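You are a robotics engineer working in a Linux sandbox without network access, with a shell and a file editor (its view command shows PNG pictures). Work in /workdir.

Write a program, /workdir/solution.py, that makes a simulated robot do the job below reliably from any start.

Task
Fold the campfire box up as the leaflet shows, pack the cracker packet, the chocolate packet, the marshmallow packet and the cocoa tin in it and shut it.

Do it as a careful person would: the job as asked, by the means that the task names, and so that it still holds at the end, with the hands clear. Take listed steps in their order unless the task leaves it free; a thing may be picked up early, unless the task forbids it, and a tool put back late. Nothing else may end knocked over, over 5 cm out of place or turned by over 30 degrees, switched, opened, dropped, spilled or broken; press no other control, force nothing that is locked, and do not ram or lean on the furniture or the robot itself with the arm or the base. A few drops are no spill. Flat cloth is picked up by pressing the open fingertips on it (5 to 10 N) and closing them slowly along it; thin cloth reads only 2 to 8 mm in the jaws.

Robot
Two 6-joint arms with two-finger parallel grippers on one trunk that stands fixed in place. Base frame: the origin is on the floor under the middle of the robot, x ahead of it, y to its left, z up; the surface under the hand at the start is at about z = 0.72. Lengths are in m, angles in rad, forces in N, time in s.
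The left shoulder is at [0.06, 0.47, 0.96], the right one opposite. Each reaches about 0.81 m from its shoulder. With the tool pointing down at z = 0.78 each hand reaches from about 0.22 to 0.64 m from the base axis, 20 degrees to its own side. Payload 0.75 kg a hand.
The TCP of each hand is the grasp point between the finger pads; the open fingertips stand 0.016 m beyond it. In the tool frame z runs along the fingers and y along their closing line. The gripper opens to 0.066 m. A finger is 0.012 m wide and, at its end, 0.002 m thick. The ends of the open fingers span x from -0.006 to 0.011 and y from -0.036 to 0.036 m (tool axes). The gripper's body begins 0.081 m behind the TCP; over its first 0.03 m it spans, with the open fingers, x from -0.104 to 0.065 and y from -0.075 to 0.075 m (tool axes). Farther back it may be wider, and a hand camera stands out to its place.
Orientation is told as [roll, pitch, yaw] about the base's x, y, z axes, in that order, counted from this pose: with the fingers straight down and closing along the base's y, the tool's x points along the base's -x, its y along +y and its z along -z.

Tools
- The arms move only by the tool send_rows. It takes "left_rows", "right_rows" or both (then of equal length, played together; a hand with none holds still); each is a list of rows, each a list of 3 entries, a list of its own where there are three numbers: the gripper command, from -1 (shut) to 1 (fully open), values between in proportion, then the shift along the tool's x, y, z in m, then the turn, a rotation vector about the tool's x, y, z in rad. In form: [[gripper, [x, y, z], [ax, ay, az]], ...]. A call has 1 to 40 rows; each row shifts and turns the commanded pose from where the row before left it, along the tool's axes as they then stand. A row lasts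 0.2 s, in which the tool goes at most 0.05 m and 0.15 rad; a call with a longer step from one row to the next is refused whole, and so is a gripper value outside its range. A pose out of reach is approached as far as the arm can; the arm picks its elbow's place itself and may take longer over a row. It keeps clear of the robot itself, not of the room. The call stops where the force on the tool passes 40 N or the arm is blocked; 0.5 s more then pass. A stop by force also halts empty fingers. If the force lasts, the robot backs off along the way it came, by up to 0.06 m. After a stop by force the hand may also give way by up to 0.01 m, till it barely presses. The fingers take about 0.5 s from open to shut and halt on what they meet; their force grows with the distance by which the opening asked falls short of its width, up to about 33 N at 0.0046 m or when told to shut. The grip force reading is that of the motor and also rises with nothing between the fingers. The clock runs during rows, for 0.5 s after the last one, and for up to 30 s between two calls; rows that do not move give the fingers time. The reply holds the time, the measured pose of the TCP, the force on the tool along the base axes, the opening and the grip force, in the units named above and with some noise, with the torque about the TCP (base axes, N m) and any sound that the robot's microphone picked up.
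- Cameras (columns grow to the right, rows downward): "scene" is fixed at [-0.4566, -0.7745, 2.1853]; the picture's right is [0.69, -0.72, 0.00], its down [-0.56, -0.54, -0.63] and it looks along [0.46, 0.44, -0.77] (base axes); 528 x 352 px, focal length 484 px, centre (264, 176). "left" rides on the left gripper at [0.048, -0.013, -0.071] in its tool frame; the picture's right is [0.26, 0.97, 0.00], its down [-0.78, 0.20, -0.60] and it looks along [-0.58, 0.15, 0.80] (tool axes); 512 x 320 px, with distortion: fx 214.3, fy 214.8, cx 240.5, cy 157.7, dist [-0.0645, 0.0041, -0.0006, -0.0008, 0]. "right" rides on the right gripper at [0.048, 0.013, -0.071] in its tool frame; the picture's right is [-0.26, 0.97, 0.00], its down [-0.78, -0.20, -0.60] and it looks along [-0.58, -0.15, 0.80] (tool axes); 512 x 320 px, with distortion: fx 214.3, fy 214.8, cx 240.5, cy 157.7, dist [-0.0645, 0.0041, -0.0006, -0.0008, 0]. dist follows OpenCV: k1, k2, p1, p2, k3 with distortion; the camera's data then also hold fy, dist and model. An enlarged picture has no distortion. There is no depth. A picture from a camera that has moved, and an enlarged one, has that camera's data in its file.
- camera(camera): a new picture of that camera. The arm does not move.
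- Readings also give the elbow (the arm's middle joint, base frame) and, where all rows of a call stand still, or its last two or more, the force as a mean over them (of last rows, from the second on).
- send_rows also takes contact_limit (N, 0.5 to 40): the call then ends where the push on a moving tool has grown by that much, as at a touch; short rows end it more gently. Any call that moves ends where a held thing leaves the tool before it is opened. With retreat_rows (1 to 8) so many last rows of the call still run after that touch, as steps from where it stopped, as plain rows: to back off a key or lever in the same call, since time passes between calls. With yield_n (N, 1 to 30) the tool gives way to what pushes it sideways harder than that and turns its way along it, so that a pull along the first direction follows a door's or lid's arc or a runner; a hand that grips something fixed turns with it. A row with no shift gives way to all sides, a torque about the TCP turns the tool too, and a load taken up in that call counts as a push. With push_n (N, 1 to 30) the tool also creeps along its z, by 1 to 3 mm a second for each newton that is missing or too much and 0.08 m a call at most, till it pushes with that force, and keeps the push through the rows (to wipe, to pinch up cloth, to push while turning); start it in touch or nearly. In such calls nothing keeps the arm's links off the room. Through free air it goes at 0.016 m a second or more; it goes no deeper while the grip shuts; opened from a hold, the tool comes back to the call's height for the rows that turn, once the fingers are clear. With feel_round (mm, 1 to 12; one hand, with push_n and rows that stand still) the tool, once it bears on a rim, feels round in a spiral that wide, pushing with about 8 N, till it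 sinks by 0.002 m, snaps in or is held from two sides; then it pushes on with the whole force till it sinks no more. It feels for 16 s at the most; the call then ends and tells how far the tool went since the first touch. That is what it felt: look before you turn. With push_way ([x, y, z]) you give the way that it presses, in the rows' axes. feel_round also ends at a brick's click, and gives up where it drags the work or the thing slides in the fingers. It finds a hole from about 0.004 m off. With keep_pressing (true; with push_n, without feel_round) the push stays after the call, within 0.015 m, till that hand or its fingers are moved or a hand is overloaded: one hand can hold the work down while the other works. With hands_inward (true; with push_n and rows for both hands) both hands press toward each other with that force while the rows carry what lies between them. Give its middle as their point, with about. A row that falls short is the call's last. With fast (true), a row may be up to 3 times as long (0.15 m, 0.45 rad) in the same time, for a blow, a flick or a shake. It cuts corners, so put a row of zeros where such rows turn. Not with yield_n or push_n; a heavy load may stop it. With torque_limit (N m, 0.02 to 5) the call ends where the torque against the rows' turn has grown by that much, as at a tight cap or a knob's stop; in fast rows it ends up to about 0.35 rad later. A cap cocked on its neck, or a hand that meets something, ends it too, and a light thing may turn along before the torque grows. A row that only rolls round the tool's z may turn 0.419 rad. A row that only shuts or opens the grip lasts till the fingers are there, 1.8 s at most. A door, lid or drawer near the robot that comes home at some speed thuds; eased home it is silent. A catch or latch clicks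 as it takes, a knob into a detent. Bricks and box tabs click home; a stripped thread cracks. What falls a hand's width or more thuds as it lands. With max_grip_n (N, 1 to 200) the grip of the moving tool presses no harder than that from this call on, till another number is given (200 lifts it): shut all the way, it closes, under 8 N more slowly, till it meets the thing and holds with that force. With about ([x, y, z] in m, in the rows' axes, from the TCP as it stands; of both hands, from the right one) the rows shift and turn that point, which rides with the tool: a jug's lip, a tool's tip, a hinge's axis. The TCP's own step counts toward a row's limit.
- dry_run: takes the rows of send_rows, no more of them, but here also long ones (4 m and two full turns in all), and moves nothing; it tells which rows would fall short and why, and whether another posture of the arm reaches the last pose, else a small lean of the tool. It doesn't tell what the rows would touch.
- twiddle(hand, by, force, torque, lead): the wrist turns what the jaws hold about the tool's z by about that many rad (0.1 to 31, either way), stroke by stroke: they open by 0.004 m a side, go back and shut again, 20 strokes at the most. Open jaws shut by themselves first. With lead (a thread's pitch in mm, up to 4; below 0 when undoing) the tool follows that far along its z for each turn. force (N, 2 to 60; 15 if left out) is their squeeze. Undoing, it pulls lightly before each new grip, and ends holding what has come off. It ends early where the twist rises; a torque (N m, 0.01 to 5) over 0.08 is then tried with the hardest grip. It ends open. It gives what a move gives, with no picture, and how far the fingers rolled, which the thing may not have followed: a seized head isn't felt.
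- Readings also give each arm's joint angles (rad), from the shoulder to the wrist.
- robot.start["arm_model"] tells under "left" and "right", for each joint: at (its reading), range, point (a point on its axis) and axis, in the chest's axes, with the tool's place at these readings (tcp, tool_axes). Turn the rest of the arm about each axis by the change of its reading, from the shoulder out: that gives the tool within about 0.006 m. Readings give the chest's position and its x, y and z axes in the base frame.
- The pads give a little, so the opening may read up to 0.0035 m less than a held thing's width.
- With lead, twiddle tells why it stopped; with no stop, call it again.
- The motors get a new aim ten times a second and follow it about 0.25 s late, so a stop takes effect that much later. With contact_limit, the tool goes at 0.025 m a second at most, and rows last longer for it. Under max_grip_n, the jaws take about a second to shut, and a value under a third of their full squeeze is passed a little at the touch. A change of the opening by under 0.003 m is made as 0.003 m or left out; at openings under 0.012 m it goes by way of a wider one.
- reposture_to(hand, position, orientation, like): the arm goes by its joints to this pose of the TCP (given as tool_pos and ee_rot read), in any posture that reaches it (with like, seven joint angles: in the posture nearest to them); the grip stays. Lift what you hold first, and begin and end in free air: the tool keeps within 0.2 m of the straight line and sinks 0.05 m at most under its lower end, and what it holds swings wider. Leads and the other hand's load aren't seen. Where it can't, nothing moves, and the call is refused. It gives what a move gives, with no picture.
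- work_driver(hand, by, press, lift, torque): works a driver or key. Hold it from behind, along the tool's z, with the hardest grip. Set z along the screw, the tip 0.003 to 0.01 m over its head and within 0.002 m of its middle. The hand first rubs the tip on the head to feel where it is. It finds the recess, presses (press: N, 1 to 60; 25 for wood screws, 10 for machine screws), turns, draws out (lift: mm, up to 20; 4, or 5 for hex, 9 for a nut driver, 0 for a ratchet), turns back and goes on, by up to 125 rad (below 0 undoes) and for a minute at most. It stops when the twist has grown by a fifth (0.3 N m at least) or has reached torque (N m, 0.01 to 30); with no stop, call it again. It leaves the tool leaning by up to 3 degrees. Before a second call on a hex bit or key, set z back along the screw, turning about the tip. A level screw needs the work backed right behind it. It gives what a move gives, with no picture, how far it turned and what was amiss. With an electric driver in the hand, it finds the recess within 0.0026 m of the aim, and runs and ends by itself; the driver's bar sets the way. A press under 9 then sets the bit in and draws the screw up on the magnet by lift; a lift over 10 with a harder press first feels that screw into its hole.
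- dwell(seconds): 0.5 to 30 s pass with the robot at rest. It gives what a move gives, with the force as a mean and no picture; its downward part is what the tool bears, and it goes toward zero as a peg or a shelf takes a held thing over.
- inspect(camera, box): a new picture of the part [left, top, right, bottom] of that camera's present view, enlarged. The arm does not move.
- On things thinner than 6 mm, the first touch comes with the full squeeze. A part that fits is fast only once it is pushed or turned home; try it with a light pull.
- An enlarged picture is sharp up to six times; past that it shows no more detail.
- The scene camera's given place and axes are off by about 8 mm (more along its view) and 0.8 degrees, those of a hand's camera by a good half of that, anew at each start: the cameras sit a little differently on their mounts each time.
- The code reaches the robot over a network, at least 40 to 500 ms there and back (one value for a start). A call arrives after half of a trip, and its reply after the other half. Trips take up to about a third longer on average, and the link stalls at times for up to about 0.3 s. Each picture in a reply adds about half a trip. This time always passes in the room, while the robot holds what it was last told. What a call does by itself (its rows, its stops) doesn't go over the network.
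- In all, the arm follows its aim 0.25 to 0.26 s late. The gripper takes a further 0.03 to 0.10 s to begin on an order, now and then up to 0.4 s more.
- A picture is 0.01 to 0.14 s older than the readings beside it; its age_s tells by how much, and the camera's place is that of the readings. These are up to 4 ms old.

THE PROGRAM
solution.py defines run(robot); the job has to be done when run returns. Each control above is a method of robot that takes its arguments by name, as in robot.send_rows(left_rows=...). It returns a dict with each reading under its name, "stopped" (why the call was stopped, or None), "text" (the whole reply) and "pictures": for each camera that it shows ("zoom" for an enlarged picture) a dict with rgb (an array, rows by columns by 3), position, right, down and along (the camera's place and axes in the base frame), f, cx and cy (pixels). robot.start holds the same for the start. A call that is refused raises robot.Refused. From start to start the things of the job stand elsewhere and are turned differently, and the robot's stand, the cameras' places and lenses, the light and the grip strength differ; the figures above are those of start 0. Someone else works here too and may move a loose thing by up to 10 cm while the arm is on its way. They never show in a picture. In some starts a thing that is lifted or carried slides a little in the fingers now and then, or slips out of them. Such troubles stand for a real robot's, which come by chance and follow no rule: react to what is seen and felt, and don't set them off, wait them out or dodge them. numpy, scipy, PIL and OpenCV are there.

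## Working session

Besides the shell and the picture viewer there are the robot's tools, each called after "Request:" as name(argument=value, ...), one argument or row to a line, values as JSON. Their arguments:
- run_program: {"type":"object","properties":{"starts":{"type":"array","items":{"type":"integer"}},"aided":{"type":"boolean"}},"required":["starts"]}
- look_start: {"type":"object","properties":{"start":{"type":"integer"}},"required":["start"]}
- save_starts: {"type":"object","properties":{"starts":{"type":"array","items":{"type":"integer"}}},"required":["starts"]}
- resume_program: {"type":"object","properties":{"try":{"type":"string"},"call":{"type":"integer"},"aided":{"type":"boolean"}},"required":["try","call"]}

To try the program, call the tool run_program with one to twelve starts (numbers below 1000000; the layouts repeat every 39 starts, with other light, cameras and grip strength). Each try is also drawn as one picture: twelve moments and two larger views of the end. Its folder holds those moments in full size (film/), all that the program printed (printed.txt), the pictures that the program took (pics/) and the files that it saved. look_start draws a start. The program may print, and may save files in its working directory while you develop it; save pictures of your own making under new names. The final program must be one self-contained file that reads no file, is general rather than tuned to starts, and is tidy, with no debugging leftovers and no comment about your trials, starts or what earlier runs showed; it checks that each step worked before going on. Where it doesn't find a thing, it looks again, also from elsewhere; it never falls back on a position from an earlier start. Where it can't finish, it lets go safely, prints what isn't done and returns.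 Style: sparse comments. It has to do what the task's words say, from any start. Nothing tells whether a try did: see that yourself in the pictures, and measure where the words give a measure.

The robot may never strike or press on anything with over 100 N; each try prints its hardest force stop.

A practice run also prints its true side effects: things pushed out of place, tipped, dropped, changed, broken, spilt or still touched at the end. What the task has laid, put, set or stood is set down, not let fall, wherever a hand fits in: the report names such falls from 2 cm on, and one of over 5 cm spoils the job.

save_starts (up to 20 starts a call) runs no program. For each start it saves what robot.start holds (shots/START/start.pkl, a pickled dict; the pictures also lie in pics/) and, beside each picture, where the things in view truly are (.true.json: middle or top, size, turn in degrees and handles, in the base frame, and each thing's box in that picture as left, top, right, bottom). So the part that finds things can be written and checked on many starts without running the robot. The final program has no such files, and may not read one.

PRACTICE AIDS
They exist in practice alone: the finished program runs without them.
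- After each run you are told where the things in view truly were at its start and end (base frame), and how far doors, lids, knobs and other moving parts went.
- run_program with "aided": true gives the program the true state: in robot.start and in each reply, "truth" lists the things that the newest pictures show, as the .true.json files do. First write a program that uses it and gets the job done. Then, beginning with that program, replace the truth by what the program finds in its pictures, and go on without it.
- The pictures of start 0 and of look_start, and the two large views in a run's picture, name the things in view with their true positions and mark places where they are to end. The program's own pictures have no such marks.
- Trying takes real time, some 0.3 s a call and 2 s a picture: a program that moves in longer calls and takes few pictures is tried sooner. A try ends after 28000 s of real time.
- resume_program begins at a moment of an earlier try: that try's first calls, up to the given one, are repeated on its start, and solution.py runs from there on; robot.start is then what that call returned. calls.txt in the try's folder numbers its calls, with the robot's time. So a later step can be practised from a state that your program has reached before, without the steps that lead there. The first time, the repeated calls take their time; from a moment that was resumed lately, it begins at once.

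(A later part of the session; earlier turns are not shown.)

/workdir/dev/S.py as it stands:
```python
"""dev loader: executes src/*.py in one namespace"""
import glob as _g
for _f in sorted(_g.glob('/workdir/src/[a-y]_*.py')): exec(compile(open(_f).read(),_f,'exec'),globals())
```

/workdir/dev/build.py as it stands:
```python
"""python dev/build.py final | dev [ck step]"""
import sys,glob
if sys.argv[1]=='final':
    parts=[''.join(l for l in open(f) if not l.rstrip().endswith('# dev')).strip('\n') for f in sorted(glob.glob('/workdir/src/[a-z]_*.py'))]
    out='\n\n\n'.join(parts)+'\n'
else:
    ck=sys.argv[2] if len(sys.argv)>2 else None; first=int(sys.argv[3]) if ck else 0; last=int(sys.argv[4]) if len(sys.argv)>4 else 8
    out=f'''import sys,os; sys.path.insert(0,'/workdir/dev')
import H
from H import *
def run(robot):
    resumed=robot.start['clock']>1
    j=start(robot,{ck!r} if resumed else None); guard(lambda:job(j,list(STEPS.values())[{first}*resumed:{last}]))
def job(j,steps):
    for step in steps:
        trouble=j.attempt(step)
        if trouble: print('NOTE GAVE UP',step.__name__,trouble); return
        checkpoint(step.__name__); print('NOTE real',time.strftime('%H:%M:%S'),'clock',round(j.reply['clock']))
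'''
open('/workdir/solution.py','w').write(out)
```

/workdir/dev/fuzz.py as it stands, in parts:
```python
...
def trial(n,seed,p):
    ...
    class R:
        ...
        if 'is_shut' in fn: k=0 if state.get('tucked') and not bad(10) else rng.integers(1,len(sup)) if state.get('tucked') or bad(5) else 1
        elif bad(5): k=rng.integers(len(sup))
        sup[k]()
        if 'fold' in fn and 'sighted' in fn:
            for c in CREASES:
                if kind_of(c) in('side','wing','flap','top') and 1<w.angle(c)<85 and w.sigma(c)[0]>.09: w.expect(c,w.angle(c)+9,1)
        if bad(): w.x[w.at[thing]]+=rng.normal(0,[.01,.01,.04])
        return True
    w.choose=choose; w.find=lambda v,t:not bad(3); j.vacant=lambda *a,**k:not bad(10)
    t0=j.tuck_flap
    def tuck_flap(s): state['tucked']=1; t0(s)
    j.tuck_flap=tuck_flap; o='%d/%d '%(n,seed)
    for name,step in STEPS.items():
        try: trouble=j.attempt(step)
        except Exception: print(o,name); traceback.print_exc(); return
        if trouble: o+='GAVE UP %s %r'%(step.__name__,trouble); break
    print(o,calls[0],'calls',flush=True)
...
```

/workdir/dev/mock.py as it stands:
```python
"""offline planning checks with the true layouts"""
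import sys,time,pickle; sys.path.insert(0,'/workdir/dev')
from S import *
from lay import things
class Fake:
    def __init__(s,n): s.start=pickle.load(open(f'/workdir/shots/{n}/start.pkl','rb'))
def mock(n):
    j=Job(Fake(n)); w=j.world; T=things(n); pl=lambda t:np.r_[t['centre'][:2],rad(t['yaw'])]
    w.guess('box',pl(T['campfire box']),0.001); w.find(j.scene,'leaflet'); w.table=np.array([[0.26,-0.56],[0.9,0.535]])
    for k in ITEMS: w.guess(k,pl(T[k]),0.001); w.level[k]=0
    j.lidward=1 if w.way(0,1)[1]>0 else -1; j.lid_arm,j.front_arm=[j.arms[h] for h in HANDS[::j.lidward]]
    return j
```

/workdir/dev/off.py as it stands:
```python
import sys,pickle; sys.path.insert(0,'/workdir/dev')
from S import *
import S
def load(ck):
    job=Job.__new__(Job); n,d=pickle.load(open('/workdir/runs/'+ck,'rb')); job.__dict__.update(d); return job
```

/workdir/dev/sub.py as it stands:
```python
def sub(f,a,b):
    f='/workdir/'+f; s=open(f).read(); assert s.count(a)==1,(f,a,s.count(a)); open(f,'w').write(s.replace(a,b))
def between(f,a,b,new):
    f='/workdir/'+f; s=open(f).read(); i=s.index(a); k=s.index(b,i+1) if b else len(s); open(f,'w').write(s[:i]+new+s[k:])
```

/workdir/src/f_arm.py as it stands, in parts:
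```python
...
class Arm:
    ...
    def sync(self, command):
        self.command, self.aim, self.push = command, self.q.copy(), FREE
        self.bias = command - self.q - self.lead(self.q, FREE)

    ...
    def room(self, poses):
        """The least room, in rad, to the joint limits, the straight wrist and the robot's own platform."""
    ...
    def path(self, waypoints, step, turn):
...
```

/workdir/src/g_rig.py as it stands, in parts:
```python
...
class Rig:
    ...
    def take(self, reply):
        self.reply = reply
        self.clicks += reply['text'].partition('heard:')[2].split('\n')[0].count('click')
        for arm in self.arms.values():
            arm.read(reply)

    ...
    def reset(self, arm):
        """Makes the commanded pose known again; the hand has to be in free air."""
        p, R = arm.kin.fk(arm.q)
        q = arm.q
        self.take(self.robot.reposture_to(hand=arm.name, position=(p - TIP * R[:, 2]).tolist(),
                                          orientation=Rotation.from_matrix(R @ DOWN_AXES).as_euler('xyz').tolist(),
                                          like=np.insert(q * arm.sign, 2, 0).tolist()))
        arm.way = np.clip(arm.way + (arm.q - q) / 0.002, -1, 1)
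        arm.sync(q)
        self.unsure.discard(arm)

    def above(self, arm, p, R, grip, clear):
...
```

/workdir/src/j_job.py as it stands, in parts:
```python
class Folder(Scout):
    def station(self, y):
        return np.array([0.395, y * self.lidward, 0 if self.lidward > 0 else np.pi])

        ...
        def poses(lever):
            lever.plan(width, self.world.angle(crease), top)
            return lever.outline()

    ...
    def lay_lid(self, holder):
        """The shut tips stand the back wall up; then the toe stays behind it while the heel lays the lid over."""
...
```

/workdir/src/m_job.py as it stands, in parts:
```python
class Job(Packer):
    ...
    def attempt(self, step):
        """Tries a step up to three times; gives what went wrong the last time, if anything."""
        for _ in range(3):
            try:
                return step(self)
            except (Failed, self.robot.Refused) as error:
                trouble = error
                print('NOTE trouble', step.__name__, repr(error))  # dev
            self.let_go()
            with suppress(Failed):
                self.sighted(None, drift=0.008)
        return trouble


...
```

```bash
cd /workdir; sed -i 's/j.vacant=lambda \*a,\*\*k:not bad(10)/j.vacant=lambda *a,**k:not bad(10); j.balance=lambda *a:None/' dev/fuzz.py; cat > /tmp/r1.py <<'E'
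import sys; sys.path.insert(0,'/workdir/dev')
from off import *
class Done(Exception): pass
for ck in ('081_start3','081_start5','081_start6','081_start7'):
    j=load(ck+'/ck_fill.pkl'); w=j.world; st0=j.stance
    def st(kind,crease,alongs,poses,arms=None,*a):
        s=st0(kind,crease,alongs,poses,arms,*a); raise Done('%d/%d/%d r%.2f'%(s.lean,s.flip,s.at[0],s.arm.room(poses(s))))
    j.stance=st; out=[]
    for dx,dy in ((0,0),(.016,-.03),(-.016,.03),(.016,.03)):
        w.x[w.at['box']]=j.station(-0.01+dy)+(dx,0,0)
        for f in (j.raise_lid,lambda:j.lay_lid(None)):
            try: f()
            except (Done,Failed) as e: out.append(str(e))
    print(ck,' | '.join(out))
E
python /tmp/r1.py; (python dev/fuzz.py "[0,3,5,38]" 0.03 & python dev/fuzz.py "[1,9,27,12]" 0.03; wait)
```

```text
081_start3 0/1/0 r0.35 | 0/1/0 r0.35 | 0/1/0 r0.16 | 0/1/0 r0.35 | 0/1/0 r0.46 | 0/1/0 r0.36 | 0/1/0 r0.41 | 0/1/0 r0.39
081_start5 0/-1/0 r0.31 | 0/-1/0 r0.37 | 0/-1/-30 r0.22 | 0/-1/0 r0.38 | 0/-1/0 r0.43 | 0/-1/0 r0.38 | 0/-1/0 r0.37 | 0/-1/0 r0.42
081_start6 0/-1/0 r0.39 | 0/-1/0 r0.27 | 0/-1/0 r0.20 | 0/-1/0 r0.28 | 0/-1/0 r0.40 | 0/-1/0 r0.28 | 0/-1/0 r0.44 | 0/-1/0 r0.32
081_start7 0/-1/0 r0.34 | 0/-1/0 r0.34 | 0/-1/0 r0.11 | 0/-1/0 r0.35 | 0/-1/0 r0.44 | 0/-1/0 r0.35 | 0/-1/0 r0.40 | 0/-1/0 r0.39
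NOTE trouble crease_lid Slipped('x')
1/1  708 calls
NOTE trouble fill Stopped('x')
NOTE trouble fill Failed('the things do not lie clear of the lid')
0/0  854 calls
NOTE trouble crease_lid Stopped('x')
9/9  722 calls
NOTE trouble fill Failed('the things do not lie clear of the lid')
NOTE trouble fill Failed('the things do not lie clear of the lid')
NOTE trouble fill Stopped('x')
3/3 GAVE UP fill Stopped('x') 760 calls
NOTE trouble lock_front Slipped('x')
NOTE trouble fill Failed('no pose within reach')
NOTE trouble shut Stopped('x')
NOTE trouble shut Failed('the lid does not stay shut')
27/27  807 calls
NOTE trouble survey Stopped('x')
NOTE trouble raise_sides Slipped('x')
NOTE trouble crease_lid Stopped('x')
NOTE trouble fill Failed('the things do not lie clear of the lid')
NOTE trouble fill Failed('the things do not lie clear of the lid')
5/5  893 calls
NOTE trouble tuck_ears Slipped('x')
NOTE trouble shut Stopped('x')
38/38  707 calls
NOTE trouble raise_sides Stopped('x')
NOTE trouble tuck_ears Slipped('x')
NOTE trouble lock_front Failed('the tabs do not click home')
NOTE trouble lock_front Stopped('x')
NOTE trouble fill Slipped('x')
12/12  929 calls
```

```bash
cd /workdir; cat > /tmp/e2.py <<'E'
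import sys; sys.path.insert(0,'/workdir/dev')
from sub import *
sub('src/m_job.py','''"""Tries a step up to three times; gives what went wrong the last time, if anything."""
        for _ in range(3):''','''"""Tries a step up to four times; gives what went wrong the last time, if anything."""
        for _ in range(4):''')
sub('src/m_job.py',"except (Failed, self.robot.Refused) as error:\n                trouble = error\n","except Exception as error:\n                trouble = error\n                if not isinstance(error, Failed): import traceback; print(traceback.format_exc())  # dev\n")
sub('src/g_rig.py',"""        self.take(self.robot.reposture_to(hand=arm.name, position=(p - TIP * R[:, 2]).tolist(),
                                          orientation=Rotation.from_matrix(R @ DOWN_AXES).as_euler('xyz').tolist(),
                                          like=np.insert(q * arm.sign, 2, 0).tolist()))
        arm.way = np.clip(arm.way + (arm.q - q) / 0.002, -1, 1)
        arm.sync(q)
        self.unsure.discard(arm)
""","""        with suppress(self.robot.Refused):
            self.take(self.robot.reposture_to(hand=arm.name, position=(p - TIP * R[:, 2]).tolist(),
                                              orientation=Rotation.from_matrix(R @ DOWN_AXES).as_euler('xyz').tolist(),
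                                              like=np.insert(q * arm.sign, 2, 0).tolist()))
            arm.way = np.clip(arm.way + (arm.q - q) / 0.002, -1, 1)
            arm.sync(q)
            self.unsure.discard(arm)
""")
E
python /tmp/e2.py; python dev/fuzz.py "[2]" 0.02 | tail -2; python dev/build.py dev
```

```text
NOTE trouble tuck_ears Stopped('x')
2/2  661 calls
```

Request:
run_program(
  starts=[3,27,38,9,1,12,14,15,16,18,19,20],
  aided=true,
)

```text
start 3: the program ran to its end; ended at 2372 s after 1323 calls; force stops 0; side effects: none; picture: runs/082_start3/film.png
truly, at the start (base frame, m): campfire box middle [0.453, 0.069, 0.721], turned 154.0 degrees; cracker packet middle [0.234, -0.292, 0.734], turned 89.0 degrees; campfire box inside top [0.452, 0.067, 0.723], turned 154.0 degrees; chocolate packet middle [0.342, -0.414, 0.729], turned 1.0 degrees; marshmallow packet middle [0.417, 0.332, 0.734], turned -82.0 degrees; cocoa tin middle [0.271, 0.315, 0.734], turned -137.0 degrees; campfire box lid middle [0.359, -0.128, 0.721], turned to 0.0 degrees (shut 90.0, open 0.0); campfire box left lid wing middle [0.454, -0.177, 0.721], turned to 0.0 degrees (shut 90.0, open 0.0); campfire box lid flap middle [0.315, -0.22, 0.721], turned to 0.0 degrees (shut 90.0, open 0.0); campfire box back wall middle [0.405, -0.032, 0.721], turned to -0.0 degrees (shut 90.0, open 0.0); campfire box right lid wing middle [0.262, -0.085, 0.721], turned to 0.0 degrees (shut 90.0, open 0.0); campfire box left back ear middle [0.51, -0.082, 0.721], turned to 0.0 degrees (shut 90.0, open 0.0); campfire box right front ear middle [0.396, 0.22, 0.721], turned to -0.0 degrees (shut 90.0, open 0.0); campfire box inner wall middle [0.526, 0.22,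 0.721], turned to -0.0 degrees (shut 90.0, open 0.0); campfire box wall top middle [0.514, 0.195, 0.721], turned to -0.0 degrees (shut 90.0, open 0.0); campfire box right back ear middle [0.3, 0.018, 0.721], turned to 0.0 degrees (shut 90.0, open 0.0)
truly, at the end (base frame, m): campfire box middle [0.402, 0.014, 0.721], turned -179.0 degrees; cracker packet middle [0.43, -0.02, 0.737], turned 1.0 degrees; campfire box inside top [0.402, 0.012, 0.723], turned -179.0 degrees; chocolate packet middle [0.367, 0.041, 0.732], turned -179.0 degrees; marshmallow packet middle [0.451, 0.047, 0.737], turned 1.0 degrees; cocoa tin middle [0.35, -0.021, 0.737], turned -46.0 degrees
truly, parts that move: campfire box lid turns from 90 (shut) to 0 (open) degrees: 0 at the start, -0.1 to 93 on the way, 93 at the end; campfire box left lid wing turns from 90 (shut) to 0 (open) degrees: 0 at the start, 0 to 159 on the way, 94.7 at the end; campfire box lid flap turns from 90 (shut) to 0 (open) degrees: 0 at the start, 0 to 110.4 on the way, 86.7 at the end; campfire box back wall turns from 90 (shut) to 0 (open) degrees: -0 at the start, -0.7 to 90.6 on the way, 87.5 at the end; campfire box right lid wing turns from 90 (shut) to 0 (open) degrees: 0 at the start, 0 to 157.4 on the way, 93.6 at the end; campfire box left back ear turns from 90 (shut) to 0 (open) degrees: 0 at the start, -37.3 to 172 on the way, 89.4 at the end; campfire box right front ear turns from 90 (shut) to 0 (open) degrees: -0 at the start, -60.6 to 168.8 on the way, 89.6 at the end; campfire box inner wall turns from 90 (shut) to 0 (open) degrees: -0 at the start, -0 to 109.3 on the way, 89.4 at the end

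start 27: the program ran to its end; ended at 3052 s after 1367 calls; force stops 2, the hardest at 40 N; side effects: campfire right dust is still touched; picture: runs/082_start27/film.png
truly, at the start (base frame, m): campfire box middle [0.466, 0.033, 0.721], turned 169.0 degrees; cracker packet middle [0.55, -0.378, 0.734], turned 12.0 degrees; campfire box inside top [0.465, 0.032, 0.723], turned 169.0 degrees; chocolate packet middle [0.346, -0.366, 0.729], turned 147.0 degrees; marshmallow packet middle [0.717, 0.233, 0.734], turned 90.0 degrees; cocoa tin middle [0.458, 0.337, 0.734], turned -63.0 degrees; campfire box right front ear middle [0.373, 0.166, 0.721], turned to -0.0 degrees (shut 90.0, open 0.0); campfire box right side middle [0.351, 0.056, 0.721], turned to 0.0 degrees (shut 90.0, open 0.0); campfire box front wall middle [0.487, 0.143, 0.721], turned to -0.0 degrees (shut 90.0, open 0.0); campfire box wall top middle [0.493, 0.171, 0.721], turned to -0.0 degrees (shut 90.0, open 0.0); campfire box right lid wing middle [0.318, -0.163, 0.721], turned to 0.0 degrees (shut 90.0, open 0.0); campfire box right back ear middle [0.33, -0.053, 0.721], turned to 0.0 degrees (shut 90.0, open 0.0); campfire box inner wall middle [0.498, 0.198, 0.721], turned to -0.0 degrees (shut 90.0, open 0.0); campfire box lid middle [0.423, -0.181, 0.721], turned to 0.0 degrees (shut 90.0, open 0.0); campfire box back wall middle [0.444, -0.076, 0.721], turned to -0.0 degrees (shut 90.0, open 0.0); campfire box lid flap middle [0.403, -0.281, 0.721], turned to 0.0 degrees (shut 90.0, open 0.0)
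truly, at the end (base frame, m): campfire box middle [0.275, -0.023, 0.722], turned 177.0 degrees; cracker packet middle [0.281, -0.024, 0.737], turned -14.0 degrees; campfire box inside top [0.275, -0.024, 0.723], turned 177.0 degrees; chocolate packet middle [0.234, 0.037, 0.731], turned 177.0 degrees; marshmallow packet middle [0.32, 0.021, 0.738], turned 166.0 degrees; cocoa tin middle [0.209, -0.004, 0.736], turned -104.0 degrees; campfire box right lid wing middle [0.178, -0.191, 0.825], turned to 92.6 degrees (shut 90.0, open 0.0); campfire box lid flap middle [0.26, -0.264, 0.886], turned to 53.5 degrees (shut 90.0, open 0.0); campfire box lid middle [0.264, -0.206, 0.81], turned to 0.5 degrees (shut 90.0, open 0.0); campfire box right back ear middle [0.208, -0.103, 0.745], turned to 89.6 degrees (shut 90.0, open 0.0); campfire box left lid wing middle [0.35, -0.2, 0.828], turned to 93.2 degrees (shut 90.0, open 0.0); campfire box right side middle [0.184, -0.018, 0.745], turned to 91.5 degrees (shut 90.0, open 0.0); campfire box back wall middle [0.269, -0.128, 0.738], turned to 42.1 degrees (shut 90.0, open 0.0); campfire box left back ear middle [0.334, -0.11, 0.748], turned to 88.9 degrees (shut 90.0, open 0.0); campfire box wall top middle [0.279, 0.061, 0.772], turned to 92.3 degrees (shut 90.0, open 0.0); campfire box inner wall middle [0.279, 0.057, 0.747], turned to 86.8 degrees (shut 90.0, open 0.0)
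truly, parts that move: campfire box right front ear turns from 90 (shut) to 0 (open) degrees: -0 at the start, -61.4 to 154.6 on the way, 89.6 at the end; campfire box right side turns from 90 (shut) to 0 (open) degrees: 0 at the start, 0 to 157.1 on the way, 91.5 at the end; campfire box front wall turns from 90 (shut) to 0 (open) degrees: -0 at the start, -0.1 to 90.8 on the way, 89.4 at the end; campfire box wall top turns from 90 (shut) to 0 (open) degrees: -0 at the start, -0.1 to 98.1 on the way, 92.3 at the end; campfire box right lid wing turns from 90 (shut) to 0 (open) degrees: 0 at the start, 0 to 154.6 on the way, 92.6 at the end; campfire box right back ear turns from 90 (shut) to 0 (open) degrees: 0 at the start, -61.8 to 171.4 on the way, 89.6 at the end; campfire box inner wall turns from 90 (shut) to 0 (open) degrees: -0 at the start, -0 to 109.6 on the way, 86.8 at the end; campfire box lid turns from 90 (shut) to 0 (open) degrees: 0 at the start, -1.1 to 8.6 on the way, 0.5 at the end

start 38: the program ran to its end; ended at 2637 s after 1353 calls; force stops 0; side effects: campfire on the floor; cb chocolate on the floor; cb mallows on the floor; picture: runs/082_start38/film.png
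truly, at the start (base frame, m): campfire box middle [0.45, 0.079, 0.721], turned 179.0 degrees; cracker packet middle [0.61, -0.377, 0.734], turned 137.0 degrees; campfire box inside top [0.45, 0.077, 0.723], turned 179.0 degrees; chocolate packet middle [0.296, -0.306, 0.729], turned 126.0 degrees; marshmallow packet middle [0.286, 0.333, 0.734], turned -164.0 degrees; cocoa tin middle [0.401, 0.507, 0.734], turned 67.0 degrees; campfire box right back ear middle [0.332, -0.03, 0.721], turned to 0.0 degrees (shut 90.0, open 0.0); campfire box right lid wing middle [0.341, -0.141, 0.721], turned to 0.0 degrees (shut 90.0, open 0.0); campfire box right side middle [0.334, 0.081, 0.721], turned to 0.0 degrees (shut 90.0, open 0.0); campfire box back wall middle [0.449, -0.033, 0.721], turned to -0.0 degrees (shut 90.0, open 0.0); campfire box lid middle [0.447, -0.139, 0.721], turned to 0.0 degrees (shut 90.0, open 0.0); campfire box right front ear middle [0.335, 0.193, 0.721], turned to -0.0 degrees (shut 90.0, open 0.0); campfire box front wall middle [0.452, 0.191, 0.721], turned to -0.0 degrees (shut 90.0, open 0.0); campfire box wall top middle [0.452, 0.219, 0.721], turned to -0.0 degrees (shut 90.0, open 0.0); campfire box inner wall middle [0.453, 0.247, 0.721], turned to -0.0 degrees (shut 90.0, open 0.0); campfire box lid flap middle [0.446, -0.241, 0.721], turned to 0.0 degrees (shut 90.0, open 0.0)
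truly, at the end (base frame, m): campfire box middle [0.421, -0.685, 0.089], turned 175.0 degrees; cracker packet middle [0.447, -0.656, 0.037], turned 159.0 degrees; campfire box inside top [0.421, -0.684, 0.09], turned 175.0 degrees; long log middle [0.344, -0.89, 0.729], turned 0.0 degrees; long log middle [0.344, -0.941, 0.729], turned 0.0 degrees; short log middle [0.525, -0.89, 0.729], turned 0.0 degrees
truly, parts that move: campfire box right back ear turns from 90 (shut) to 0 (open) degrees: 0 at the start, -48.2 to 167.2 on the way, 87 at the end; campfire box right lid wing turns from 90 (shut) to 0 (open) degrees: 0 at the start, 0 to 163 on the way, 97.4 at the end; campfire box right side turns from 90 (shut) to 0 (open) degrees: 0 at the start, 0 to 153.1 on the way, 89.7 at the end; campfire box back wall turns from 90 (shut) to 0 (open) degrees: -0 at the start, -0.7 to 91.4 on the way, 51.8 at the end; campfire box lid turns from 90 (shut) to 0 (open) degrees: 0 at the start, -1.4 to 9.5 on the way, 3.5 at the end; campfire box right front ear turns from 90 (shut) to 0 (open) degrees: -0 at the start, -47.8 to 163.1 on the way, 89.6 at the end; campfire box front wall turns from 90 (shut) to 0 (open) degrees: -0 at the start, -0.1 to 90.8 on the way, 89.5 at the end; campfire box wall top turns from 90 (shut) to 0 (open) degrees: -0 at the start, -0 to 98 on the way, 94.1 at the end

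start 9: the program ran to its end; ended at 2244 s after 1186 calls; force stops 1, the hardest at 46 N; side effects: campfire is still touched; picture: runs/082_start9/film.png
truly, at the start (base frame, m): campfire box middle [0.389, -0.027, 0.721], turned 4.0 degrees; cracker packet middle [0.514, -0.362, 0.734], turned -89.0 degrees; campfire box inside top [0.389, -0.025, 0.723], turned 4.0 degrees; chocolate packet middle [0.392, -0.342, 0.729], turned -27.0 degrees; marshmallow packet middle [0.636, 0.292, 0.734], turned 155.0 degrees; cocoa tin middle [0.46, 0.386, 0.734], turned 32.0 degrees; campfire box left front ear middle [0.28, -0.147, 0.721], turned to -0.0 degrees (shut 90.0, open 0.0); campfire box back wall middle [0.381, 0.085, 0.721], turned to -0.0 degrees (shut 90.0, open 0.0); campfire box front wall middle [0.396, -0.138, 0.721], turned to -0.0 degrees (shut 90.0, open 0.0); campfire box left back ear middle [0.265, 0.077, 0.721], turned to 0.0 degrees (shut 90.0, open 0.0); campfire box wall top middle [0.398, -0.166, 0.721], turned to -0.0 degrees (shut 90.0, open 0.0); campfire box inner wall middle [0.4, -0.194, 0.721], turned to -0.0 degrees (shut 90.0, open 0.0); campfire box lid middle [0.374, 0.191, 0.721], turned to 0.0 degrees (shut 90.0, open 0.0); campfire box left side middle [0.272, -0.034, 0.721], turned to -0.0 degrees (shut 90.0, open 0.0); campfire box left lid wing middle [0.268, 0.187, 0.721], turned to 0.0 degrees (shut 90.0, open 0.0); campfire box right back ear middle [0.498, 0.092, 0.721], turned to 0.0 degrees (shut 90.0, open 0.0)
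truly, at the end (base frame, m): campfire box right lid wing middle [0.336, 0.044, 0.973], turned to 95.3 degrees (shut 90.0, open 0.0); campfire box lid middle [0.256, 0.009, 0.973], turned to 0.9 degrees (shut 90.0, open 0.0); campfire box lid flap middle [0.276, -0.017, 1.064], turned to 48.7 degrees (shut 90.0, open 0.0); campfire box right back ear middle [0.305, 0.049, 0.859], turned to 89.9 degrees (shut 90.0, open 0.0); campfire box back wall middle [0.245, 0.025, 0.868], turned to 54.6 degrees (shut 90.0, open 0.0); campfire box right side middle [0.363, 0.019, 0.8], turned to 89.6 degrees (shut 90.0, open 0.0); campfire box inner wall middle [0.322, -0.081, 0.743], turned to 85.6 degrees (shut 90.0, open 0.0); long log middle [0.394, -0.94, 0.729], turned 0.0 degrees
truly, parts that move: campfire box left front ear turns from 90 (shut) to 0 (open) degrees: -0 at the start, -54.8 to 164.8 on the way, 89.6 at the end; campfire box back wall turns from 90 (shut) to 0 (open) degrees: -0 at the start, -0.7 to 91.6 on the way, 54.6 at the end; campfire box front wall turns from 90 (shut) to 0 (open) degrees: -0 at the start, -0.1 to 90.7 on the way, 89.4 at the end; campfire box left back ear turns from 90 (shut) to 0 (open) degrees: 0 at the start, -55.2 to 167.3 on the way, 87.2 at the end; campfire box wall top turns from 90 (shut) to 0 (open) degrees: -0 at the start, -0.1 to 98.1 on the way, 93.6 at the end; campfire box inner wall turns from 90 (shut) to 0 (open) degrees: -0 at the start, -0 to 109.6 on the way, 85.6 at the end; campfire box lid turns from 90 (shut) to 0 (open) degrees: 0 at the start, -1.1 to 8.7 on the way, 0.9 at the end; campfire box left side turns from 90 (shut) to 0 (open) degrees: -0 at the start, -0 to 155.1 on the way, 89.7 at the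 end

start 1: the program ran to its end; ended at 2483 s after 1325 calls; force stops 1, the hardest at 42 N; side effects: none; picture: runs/082_start1/film.png
truly, at the start (base frame, m): campfire box middle [0.377, 0.015, 0.721], turned 30.0 degrees; cracker packet middle [0.498, -0.342, 0.734], turned -158.0 degrees; campfire box inside top [0.376, 0.017, 0.723], turned 30.0 degrees; chocolate packet middle [0.277, -0.264, 0.729], turned 114.0 degrees; marshmallow packet middle [0.576, 0.421, 0.734], turned 63.0 degrees; cocoa tin middle [0.41, 0.407, 0.734], turned -116.0 degrees; campfire box front wall middle [0.433, -0.081, 0.721], turned to -0.0 degrees (shut 90.0, open 0.0); campfire box wall top middle [0.448, -0.106, 0.721], turned to -0.0 degrees (shut 90.0, open 0.0); campfire box inner wall middle [0.462, -0.13, 0.721], turned to -0.0 degrees (shut 90.0, open 0.0); campfire box left front ear middle [0.333, -0.141, 0.721], turned to -0.0 degrees (shut 90.0, open 0.0); campfire box left side middle [0.276, -0.044, 0.721], turned to 0.0 degrees (shut 90.0, open 0.0); campfire box right front ear middle [0.534, -0.023, 0.721], turned to -0.0 degrees (shut 90.0, open 0.0); campfire box right side middle [0.478, 0.074, 0.721], turned to 0.0 degrees (shut 90.0, open 0.0); campfire box right lid wing middle [0.357, 0.26, 0.721], turned to 0.0 degrees (shut 90.0, open 0.0); campfire box right back ear middle [0.421, 0.17, 0.721], turned to 0.0 degrees (shut 90.0, open 0.0); campfire box lid middle [0.267, 0.204, 0.721], turned to -0.0 degrees (shut 90.0, open 0.0)
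truly, at the end (base frame, m): campfire box middle [0.267, 0.229, 0.808], turned 3.0 degrees; campfire box inside top [0.267, 0.227, 0.81], turned 3.0 degrees; campfire box back wall middle [0.268, 0.207, 0.906], turned to 63.5 degrees (shut 90.0, open 0.0); campfire box left back ear middle [0.205, 0.2, 0.893], turned to 87.8 degrees (shut 90.0, open 0.0); campfire box left side middle [0.177, 0.198, 0.808], turned to 89.6 degrees (shut 90.0, open 0.0); campfire box lid middle [0.274, 0.107, 0.942], turned to 9.2 degrees (shut 90.0, open 0.0); campfire box left lid wing middle [0.189, 0.093, 0.925], turned to 93.5 degrees (shut 90.0, open 0.0); campfire box inner wall middle [0.268, 0.203, 0.729], turned to 88.6 degrees (shut 90.0, open 0.0); campfire box front wall middle [0.268, 0.203, 0.721], turned to 89.4 degrees (shut 90.0, open 0.0); long log middle [0.344, -0.89, 0.729], turned 0.0 degrees; campfire box lid flap middle [0.28, 0.014, 0.955], turned to 55.4 degrees (shut 90.0, open 0.0); long log middle [0.344, -0.941, 0.729], turned 0.0 degrees; short log middle [0.525, -0.89, 0.729], turned 0.0 degrees
truly, parts that move: campfire box front wall turns from 90 (shut) to 0 (open) degrees: -0 at the start, -0.1 to 90.7 on the way, 89.4 at the end; campfire box wall top turns from 90 (shut) to 0 (open) degrees: -0 at the start, -0 to 98.2 on the way, 90.6 at the end; campfire box inner wall turns from 90 (shut) to 0 (open) degrees: -0 at the start, -0.1 to 109.6 on the way, 88.6 at the end; campfire box left front ear turns from 90 (shut) to 0 (open) degrees: -0 at the start, -60.8 to 156.6 on the way, 89.6 at the end; campfire box left side turns from 90 (shut) to 0 (open) degrees: 0 at the start, 0 to 156.9 on the way, 89.6 at the end; campfire box right front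 ear turns from 90 (shut) to 0 (open) degrees: -0 at the start, -32.4 to 172 on the way, 89.6 at the end; campfire box right side turns from 90 (shut) to 0 (open) degrees: 0 at the start, 0 to 149.3 on the way, 89.6 at the end; campfire box right lid wing turns from 90 (shut) to 0 (open) degrees: 0 at the start, 0 to 157.2 on the way, 93.9 at the end

start 12: the program ran to its end; ended at 3671 s after 1863 calls; force stops 1, the hardest at 46 N; side effects: none; picture: runs/082_start12/film.png
truly, at the start (base frame, m): campfire box middle [0.367, 0.038, 0.721], turned 12.0 degrees; cracker packet middle [0.615, -0.229, 0.734], turned 164.0 degrees; campfire box inside top [0.366, 0.04, 0.723], turned 12.0 degrees; chocolate packet middle [0.359, -0.272, 0.729], turned 131.0 degrees; marshmallow packet middle [0.618, 0.459, 0.734], turned -41.0 degrees; cocoa tin middle [0.561, 0.35, 0.734], turned 36.0 degrees; campfire box inner wall middle [0.402, -0.126, 0.721], turned to -0.0 degrees (shut 90.0, open 0.0); campfire box wall top middle [0.397, -0.098, 0.721], turned to -0.0 degrees (shut 90.0, open 0.0); campfire box front wall middle [0.39, -0.071, 0.721], turned to -0.0 degrees (shut 90.0, open 0.0); campfire box right front ear middle [0.504, -0.047, 0.721], turned to -0.0 degrees (shut 90.0, open 0.0); campfire box left front ear middle [0.277, -0.096, 0.721], turned to -0.0 degrees (shut 90.0, open 0.0); campfire box right side middle [0.481, 0.063, 0.721], turned to 0.0 degrees (shut 90.0, open 0.0); campfire box left side middle [0.253, 0.014, 0.721], turned to 0.0 degrees (shut 90.0, open 0.0); campfire box right lid wing middle [0.424, 0.278, 0.721], turned to 0.0 degrees (shut 90.0, open 0.0); campfire box lid middle [0.32, 0.252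, 0.721], turned to 0.0 degrees (shut 90.0, open 0.0); campfire box right back ear middle [0.457, 0.172, 0.721], turned to 0.0 degrees (shut 90.0, open 0.0)
truly, at the end (base frame, m): campfire box middle [0.271, 0.061, 0.721], turned 2.0 degrees; cracker packet middle [0.242, 0.061, 0.737], turned 179.0 degrees; campfire box inside top [0.271, 0.063, 0.723], turned 2.0 degrees; chocolate packet middle [0.299, 0.004, 0.732], turned -178.0 degrees; marshmallow packet middle [0.214, 0.007, 0.737], turned 2.0 degrees; cocoa tin middle [0.323, 0.047, 0.737], turned 43.0 degrees; campfire box left lid wing middle [0.178, 0.235, 0.823], turned to 91.3 degrees (shut 90.0, open 0.0); campfire box lid flap middle [0.261, 0.31, 0.878], turned to 52.6 degrees (shut 90.0, open 0.0); campfire box lid middle [0.264, 0.249, 0.806], turned to -0.2 degrees (shut 90.0, open 0.0); campfire box left back ear middle [0.205, 0.142, 0.746], turned to 88.0 degrees (shut 90.0, open 0.0); campfire box left side middle [0.181, 0.057, 0.747], turned to 91.5 degrees (shut 90.0, open 0.0); campfire box back wall middle [0.267, 0.167, 0.738], turned to 39.9 degrees (shut 90.0, open 0.0); campfire box right lid wing middle [0.35, 0.242, 0.823], turned to 93.0 degrees (shut 90.0, open 0.0); campfire box right back ear middle [0.332, 0.147, 0.747], turned to 89.5 degrees (shut 90.0, open 0.0); campfire box wall top middle [0.275, -0.023, 0.771], turned to 92.1 degrees (shut 90.0, open 0.0); campfire box inner wall middle [0.275, -0.019, 0.747], turned to 87.1 degrees (shut 90.0, open 0.0)
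truly, parts that move: campfire box inner wall turns from 90 (shut) to 0 (open) degrees: -0 at the start, -0.1 to 108.7 on the way, 87.1 at the end; campfire box wall top turns from 90 (shut) to 0 (open) degrees: -0 at the start, -0 to 98.2 on the way, 92.1 at the end; campfire box front wall turns from 90 (shut) to 0 (open) degrees: -0 at the start, -0.1 to 90.8 on the way, 89.4 at the end; campfire box right front ear turns from 90 (shut) to 0 (open) degrees: -0 at the start, -12.8 to 172 on the way, 89.6 at the end; campfire box left front ear turns from 90 (shut) to 0 (open) degrees: -0 at the start, -44.5 to 164.1 on the way, 89.6 at the end; campfire box right side turns from 90 (shut) to 0 (open) degrees: 0 at the start, 0 to 140.6 on the way, 89.6 at the end; campfire box left side turns from 90 (shut) to 0 (open) degrees: 0 at the start, 0 to 152.2 on the way, 91.5 at the end; campfire box right lid wing turns from 90 (shut) to 0 (open) degrees: 0 at the start, 0 to 155.6 on the way, 93 at the end

start 14: the program ran to its end; ended at 3049 s after 1597 calls; force stops 2, the hardest at 40 N; side effects: none; picture: runs/082_start14/film.png
truly, at the start (base frame, m): campfire box middle [0.482, 0.033, 0.721], turned -14.0 degrees; cracker packet middle [0.556, -0.444, 0.734], turned -133.0 degrees; campfire box inside top [0.483, 0.035, 0.723], turned -14.0 degrees; chocolate packet middle [0.542, -0.248, 0.729], turned -118.0 degrees; marshmallow packet middle [0.513, 0.473, 0.734], turned -117.0 degrees; cocoa tin middle [0.331, 0.317, 0.734], turned 129.0 degrees; campfire box left back ear middle [0.395, 0.169, 0.721], turned to 0.0 degrees (shut 90.0, open 0.0); campfire box left side middle [0.369, 0.061, 0.721], turned to 0.0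 degrees (shut 90.0, open 0.0); campfire box left front ear middle [0.342, -0.048, 0.721], turned to -0.0 degrees (shut 90.0, open 0.0); campfire box inner wall middle [0.442, -0.13, 0.721], turned to -0.0 degrees (shut 90.0, open 0.0); campfire box wall top middle [0.449, -0.103, 0.721], turned to -0.0 degrees (shut 90.0, open 0.0); campfire box front wall middle [0.456, -0.075, 0.721], turned to -0.0 degrees (shut 90.0, open 0.0); campfire box left lid wing middle [0.431, 0.274, 0.721], turned to 0.0 degrees (shut 90.0, open 0.0); campfire box back wall middle [0.509, 0.142, 0.721], turned to -0.0 degrees (shut 90.0, open 0.0); campfire box lid middle [0.534, 0.245, 0.721], turned to 0.0 degrees (shut 90.0, open 0.0); campfire box right front ear middle [0.569, -0.104, 0.721], turned to -0.0 degrees (shut 90.0, open 0.0)
truly, at the end (base frame, m): campfire box middle [0.453, -0.257, 0.721], turned 32.0 degrees; cracker packet middle [0.436, -0.265, 0.737], turned -150.0 degrees; campfire box inside top [0.452, -0.255, 0.723], turned 32.0 degrees; chocolate packet middle [0.509, -0.29, 0.732], turned -148.0 degrees; marshmallow packet middle [0.439, -0.326, 0.737], turned -148.0 degrees; cocoa tin middle [0.517, -0.234, 0.737], turned 120.0 degrees; campfire box left lid wing middle [0.291, -0.163, 0.83], turned to 90.1 degrees (shut 90.0, open 0.0); campfire box lid flap middle [0.332, -0.064, 0.897], turned to 52.7 degrees (shut 90.0, open 0.0); campfire box lid middle [0.358, -0.106, 0.815], turned to 9.6 degrees (shut 90.0, open 0.0); campfire box left back ear middle [0.353, -0.218, 0.747], turned to 85.4 degrees (shut 90.0, open 0.0); campfire box left side middle [0.375, -0.306, 0.747], turned to 89.3 degrees (shut 90.0, open 0.0); campfire box back wall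 middle [0.396, -0.167, 0.738], turned to 39.6 degrees (shut 90.0, open 0.0); campfire box right lid wing middle [0.437, -0.071, 0.83], turned to 94.4 degrees (shut 90.0, open 0.0); campfire box right back ear middle [0.463, -0.152, 0.747], turned to 90.3 degrees (shut 90.0, open 0.0)
truly, parts that move: campfire box left back ear turns from 90 (shut) to 0 (open) degrees: 0 at the start, -54.7 to 160.7 on the way, 85.4 at the end; campfire box left side turns from 90 (shut) to 0 (open) degrees: 0 at the start, 0 to 154.9 on the way, 89.3 at the end; campfire box left front ear turns from 90 (shut) to 0 (open) degrees: -0 at the start, -54.3 to 169.6 on the way, 89.6 at the end; campfire box inner wall turns from 90 (shut) to 0 (open) degrees: -0 at the start, -0 to 111 on the way, 88.8 at the end; campfire box wall top turns from 90 (shut) to 0 (open) degrees: -0 at the start, -0 to 98.1 on the way, 90.4 at the end; campfire box front wall turns from 90 (shut) to 0 (open) degrees: -0 at the start, -0.1 to 90.6 on the way, 89.4 at the end; campfire box left lid wing turns from 90 (shut) to 0 (open) degrees: 0 at the start, 0 to 151.6 on the way, 90.1 at the end; campfire box back wall turns from 90 (shut) to 0 (open) degrees: -0 at the start, -0.4 to 91.4 on the way, 39.6 at the end

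start 15: the program ran to its end; ended at 2905 s after 1502 calls; force stops 1, the hardest at 40 N; side effects: none; picture: runs/082_start15/film.png
truly, at the start (base frame, m): campfire box middle [0.458, -0.087, 0.721], turned 20.0 degrees; cracker packet middle [0.554, -0.341, 0.734], turned 70.0 degrees; campfire box inside top [0.457, -0.085, 0.723], turned 20.0 degrees; chocolate packet middle [0.341, -0.371, 0.729], turned -70.0 degrees; marshmallow packet middle [0.679, 0.362, 0.734], turned 122.0 degrees; cocoa tin middle [0.421, 0.32, 0.734], turned 165.0 degrees; campfire box left front ear middle [0.387, -0.232, 0.721], turned to -0.0 degrees (shut 90.0, open 0.0); campfire box inner wall middle [0.516, -0.245, 0.721], turned to -0.0 degrees (shut 90.0, open 0.0); campfire box wall top middle [0.506, -0.218, 0.721], turned to -0.0 degrees (shut 90.0, open 0.0); campfire box lid middle [0.383, 0.118, 0.721], turned to 0.0 degrees (shut 90.0, open 0.0); campfire box left lid wing middle [0.282, 0.085, 0.721], turned to 0.0 degrees (shut 90.0, open 0.0); campfire box front wall middle [0.496, -0.192, 0.721], turned to -0.0 degrees (shut 90.0, open 0.0); campfire box back wall middle [0.42, 0.018, 0.721], turned to -0.0 degrees (shut 90.0, open 0.0); campfire box left back ear middle [0.311, -0.022, 0.721], turned to 0.0 degrees (shut 90.0, open 0.0); campfire box lid flap middle [0.349, 0.214, 0.721], turned to 0.0 degrees (shut 90.0, open 0.0); campfire box left side middle [0.348, -0.127, 0.721], turned to 0.0 degrees (shut 90.0, open 0.0)
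truly, at the end (base frame, m): campfire box middle [0.409, -0.299, 0.721], turned 20.0 degrees; cracker packet middle [0.373, -0.278, 0.737], turned -157.0 degrees; campfire box inside top [0.409, -0.298, 0.723], turned 20.0 degrees; chocolate packet middle [0.449, -0.339, 0.732], turned 18.0 degrees; marshmallow packet middle [0.377, -0.36, 0.737], turned -160.0 degrees; cocoa tin middle [0.464, -0.282, 0.737], turned 152.0 degrees; campfire box wall top middle [0.438, -0.378, 0.771], turned to 94.5 degrees (shut 90.0, open 0.0); campfire box front wall middle [0.439, -0.381, 0.747], turned to 89.5 degrees (shut 90.0, open 0.0); campfire box inner wall middle [0.437, -0.374, 0.746], turned to 84.7 degrees (shut 90.0, open 0.0); campfire box left side middle [0.323, -0.331, 0.747], turned to 89.8 degrees (shut 90.0, open 0.0); campfire box right front ear middle [0.496, -0.356, 0.747], turned to 89.6 degrees (shut 90.0, open 0.0); campfire box left back ear middle [0.32, -0.242, 0.747], turned to 86.4 degrees (shut 90.0, open 0.0); campfire box right side middle [0.495, -0.268, 0.747], turned to 89.8 degrees (shut 90.0, open 0.0); long log middle [0.394, -0.94, 0.729], turned 0.0 degrees; campfire box back wall middle [0.373, -0.2, 0.737], turned to 39.3 degrees (shut 90.0, open 0.0); campfire box left lid wing middle [0.267, -0.161, 0.822], turned to 93.1 degrees (shut 90.0, open 0.0)
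truly, parts that move: campfire box left front ear turns from 90 (shut) to 0 (open) degrees: -0 at the start, -56.5 to 164.6 on the way, 89.6 at the end; campfire box inner wall turns from 90 (shut) to 0 (open) degrees: -0 at the start, -0 to 107.3 on the way, 84.7 at the end; campfire box wall top turns from 90 (shut) to 0 (open) degrees: -0 at the start, -0 to 98.3 on the way, 94.5 at the end; campfire box lid turns from 90 (shut) to 0 (open) degrees: 0 at the start, -1.3 to 8.9 on the way, 2.3 at the end; campfire box left lid wing turns from 90 (shut) to 0 (open) degrees: 0 at the start, 0 to 155.7 on the way, 93.1 at the end; campfire box front wall turns from 90 (shut) to 0 (open) degrees: -0 at the start, -0.1 to 90.7 on the way, 89.5 at the end; campfire box back wall turns from 90 (shut) to 0 (open) degrees: -0 at the start, -0.8 to 91.5 on the way, 39.3 at the end; campfire box left back ear turns from 90 (shut) to 0 (open) degrees: 0 at the start, -56.9 to 167.8 on the way, 86.4 at the end

start 16: the program ran to its end; ended at 3019 s after 1443 calls; force stops 2, the hardest at 46 N; side effects: none; picture: runs/082_start16/film.png
truly, at the start (base frame, m): campfire box middle [0.396, 0.033, 0.721], turned -31.0 degrees; cracker packet middle [0.579, -0.412, 0.734], turned 61.0 degrees; campfire box inside top [0.397, 0.035, 0.723], turned -31.0 degrees; chocolate packet middle [0.452, -0.258, 0.729], turned -17.0 degrees; marshmallow packet middle [0.58, 0.402, 0.734], turned -34.0 degrees; cocoa tin middle [0.347, 0.371, 0.734], turned 7.0 degrees; campfire box wall top middle [0.323, -0.086, 0.721], turned to -0.0 degrees (shut 90.0, open 0.0); campfire box inner wall middle [0.309, -0.11, 0.721], turned to -0.0 degrees (shut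 90.0, open 0.0); campfire box front wall middle [0.338, -0.062, 0.721], turned to -0.0 degrees (shut 90.0, open 0.0); campfire box left front ear middle [0.238, -0.002, 0.721], turned to -0.0 degrees (shut 90.0, open 0.0); campfire box left side middle [0.297, 0.094, 0.721], turned to 0.0 degrees (shut 90.0, open 0.0); campfire box left back ear middle [0.355, 0.189, 0.721], turned to 0.0 degrees (shut 90.0, open 0.0); campfire box right front ear middle [0.437, -0.124, 0.721], turned to -0.0 degrees (shut 90.0, open 0.0); campfire box back wall middle [0.454, 0.129, 0.721], turned to -0.0 degrees (shut 90.0, open 0.0); campfire box right side middle [0.496, -0.028, 0.721], turned to 0.0 degrees (shut 90.0, open 0.0); campfire box left lid wing middle [0.421, 0.278, 0.721], turned to 0.0 degrees (shut 90.0, open 0.0)
truly, at the end (base frame, m): campfire box middle [0.473, -0.266, 0.721], turned 31.0 degrees; chocolate packet middle [0.53, -0.299, 0.732], turned 31.0 degrees; marshmallow packet middle [0.458, -0.335, 0.737], turned 31.0 degrees; cocoa tin middle [0.532, -0.249, 0.737], turned 12.0 degrees; campfire box left front ear middle [0.463, -0.37, 0.747], turned to 89.6 degrees (shut 90.0, open 0.0); campfire box left side middle [0.395, -0.314, 0.747], turned to 89.7 degrees (shut 90.0, open 0.0); campfire box wall top middle [0.516, -0.338, 0.771], turned to 93.8 degrees (shut 90.0, open 0.0); campfire box front wall middle [0.518, -0.341, 0.747], turned to 89.5 degrees (shut 90.0, open 0.0); campfire box inner wall middle [0.514, -0.335, 0.746], turned to 85.4 degrees (shut 90.0, open 0.0); campfire box lid flap middle [0.366, -0.088, 0.91], turned to 53.9 degrees (shut 90.0, open 0.0); campfire box left lid wing middle [0.319, -0.178, 0.837], turned to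 90.9 degrees (shut 90.0, open 0.0); long log middle [0.344, -0.94, 0.729], turned 0.0 degrees
truly, parts that move: campfire box wall top turns from 90 (shut) to 0 (open) degrees: -0 at the start, -0 to 98.3 on the way, 93.8 at the end; campfire box inner wall turns from 90 (shut) to 0 (open) degrees: -0 at the start, -0.2 to 108.4 on the way, 85.4 at the end; campfire box front wall turns from 90 (shut) to 0 (open) degrees: -0 at the start, -0.1 to 90.6 on the way, 89.5 at the end; campfire box left front ear turns from 90 (shut) to 0 (open) degrees: -0 at the start, -56.4 to 159.2 on the way, 89.6 at the end; campfire box left side turns from 90 (shut) to 0 (open) degrees: 0 at the start, 0 to 155.6 on the way, 89.7 at the end; campfire box left back ear turns from 90 (shut) to 0 (open) degrees: 0 at the start, -56.8 to 164.5 on the way, 86.3 at the end; campfire box right front ear turns from 90 (shut) to 0 (open) degrees: -0 at the start, -74.6 to 172 on the way, 89.6 at the end; campfire box back wall turns from 90 (shut) to 0 (open) degrees: -0 at the start, -0.9 to 91.4 on the way, 43.5 at the end

start 18: the program ran to its end; ended at 2265 s after 1125 calls; force stops 0; side effects: campfire on the floor; cb chocolate on the floor; cb cocoa on the floor; picture: runs/082_start18/film.png
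truly, at the start (base frame, m): campfire box middle [0.407, -0.177, 0.721], turned 9.0 degrees; cracker packet middle [0.521, -0.47, 0.734], turned 146.0 degrees; campfire box inside top [0.406, -0.175, 0.723], turned 9.0 degrees; chocolate packet middle [0.325, -0.481, 0.729], turned -74.0 degrees; marshmallow packet middle [0.501, 0.343, 0.734], turned 170.0 degrees; cocoa tin middle [0.467, 0.207, 0.734], turned -43.0 degrees; campfire box lid middle [0.374, 0.039, 0.721], turned to 0.0 degrees (shut 90.0, open 0.0); campfire box left lid wing middle [0.268, 0.026, 0.721], turned to 0.0 degrees (shut 90.0, open 0.0); campfire box lid flap middle [0.359, 0.14, 0.721], turned to 0.0 degrees (shut 90.0, open 0.0); campfire box back wall middle [0.39, -0.066, 0.721], turned to -0.0 degrees (shut 90.0, open 0.0); campfire box right lid wing middle [0.479, 0.058, 0.721], turned to 0.0 degrees (shut 90.0, open 0.0); campfire box left front ear middle [0.308, -0.305, 0.721], turned to -0.0 degrees (shut 90.0, open 0.0); campfire box wall top middle [0.428, -0.315, 0.721], turned to -0.0 degrees (shut 90.0, open 0.0); campfire box front wall middle [0.423, -0.287, 0.721], turned to -0.0 degrees (shut 90.0, open 0.0); campfire box left back ear middle [0.275, -0.084, 0.721], turned to 0.0 degrees (shut 90.0, open 0.0); campfire box inner wall middle [0.432, -0.343, 0.721], turned to -0.0 degrees (shut 90.0, open 0.0)
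truly, at the end (base frame, m): 
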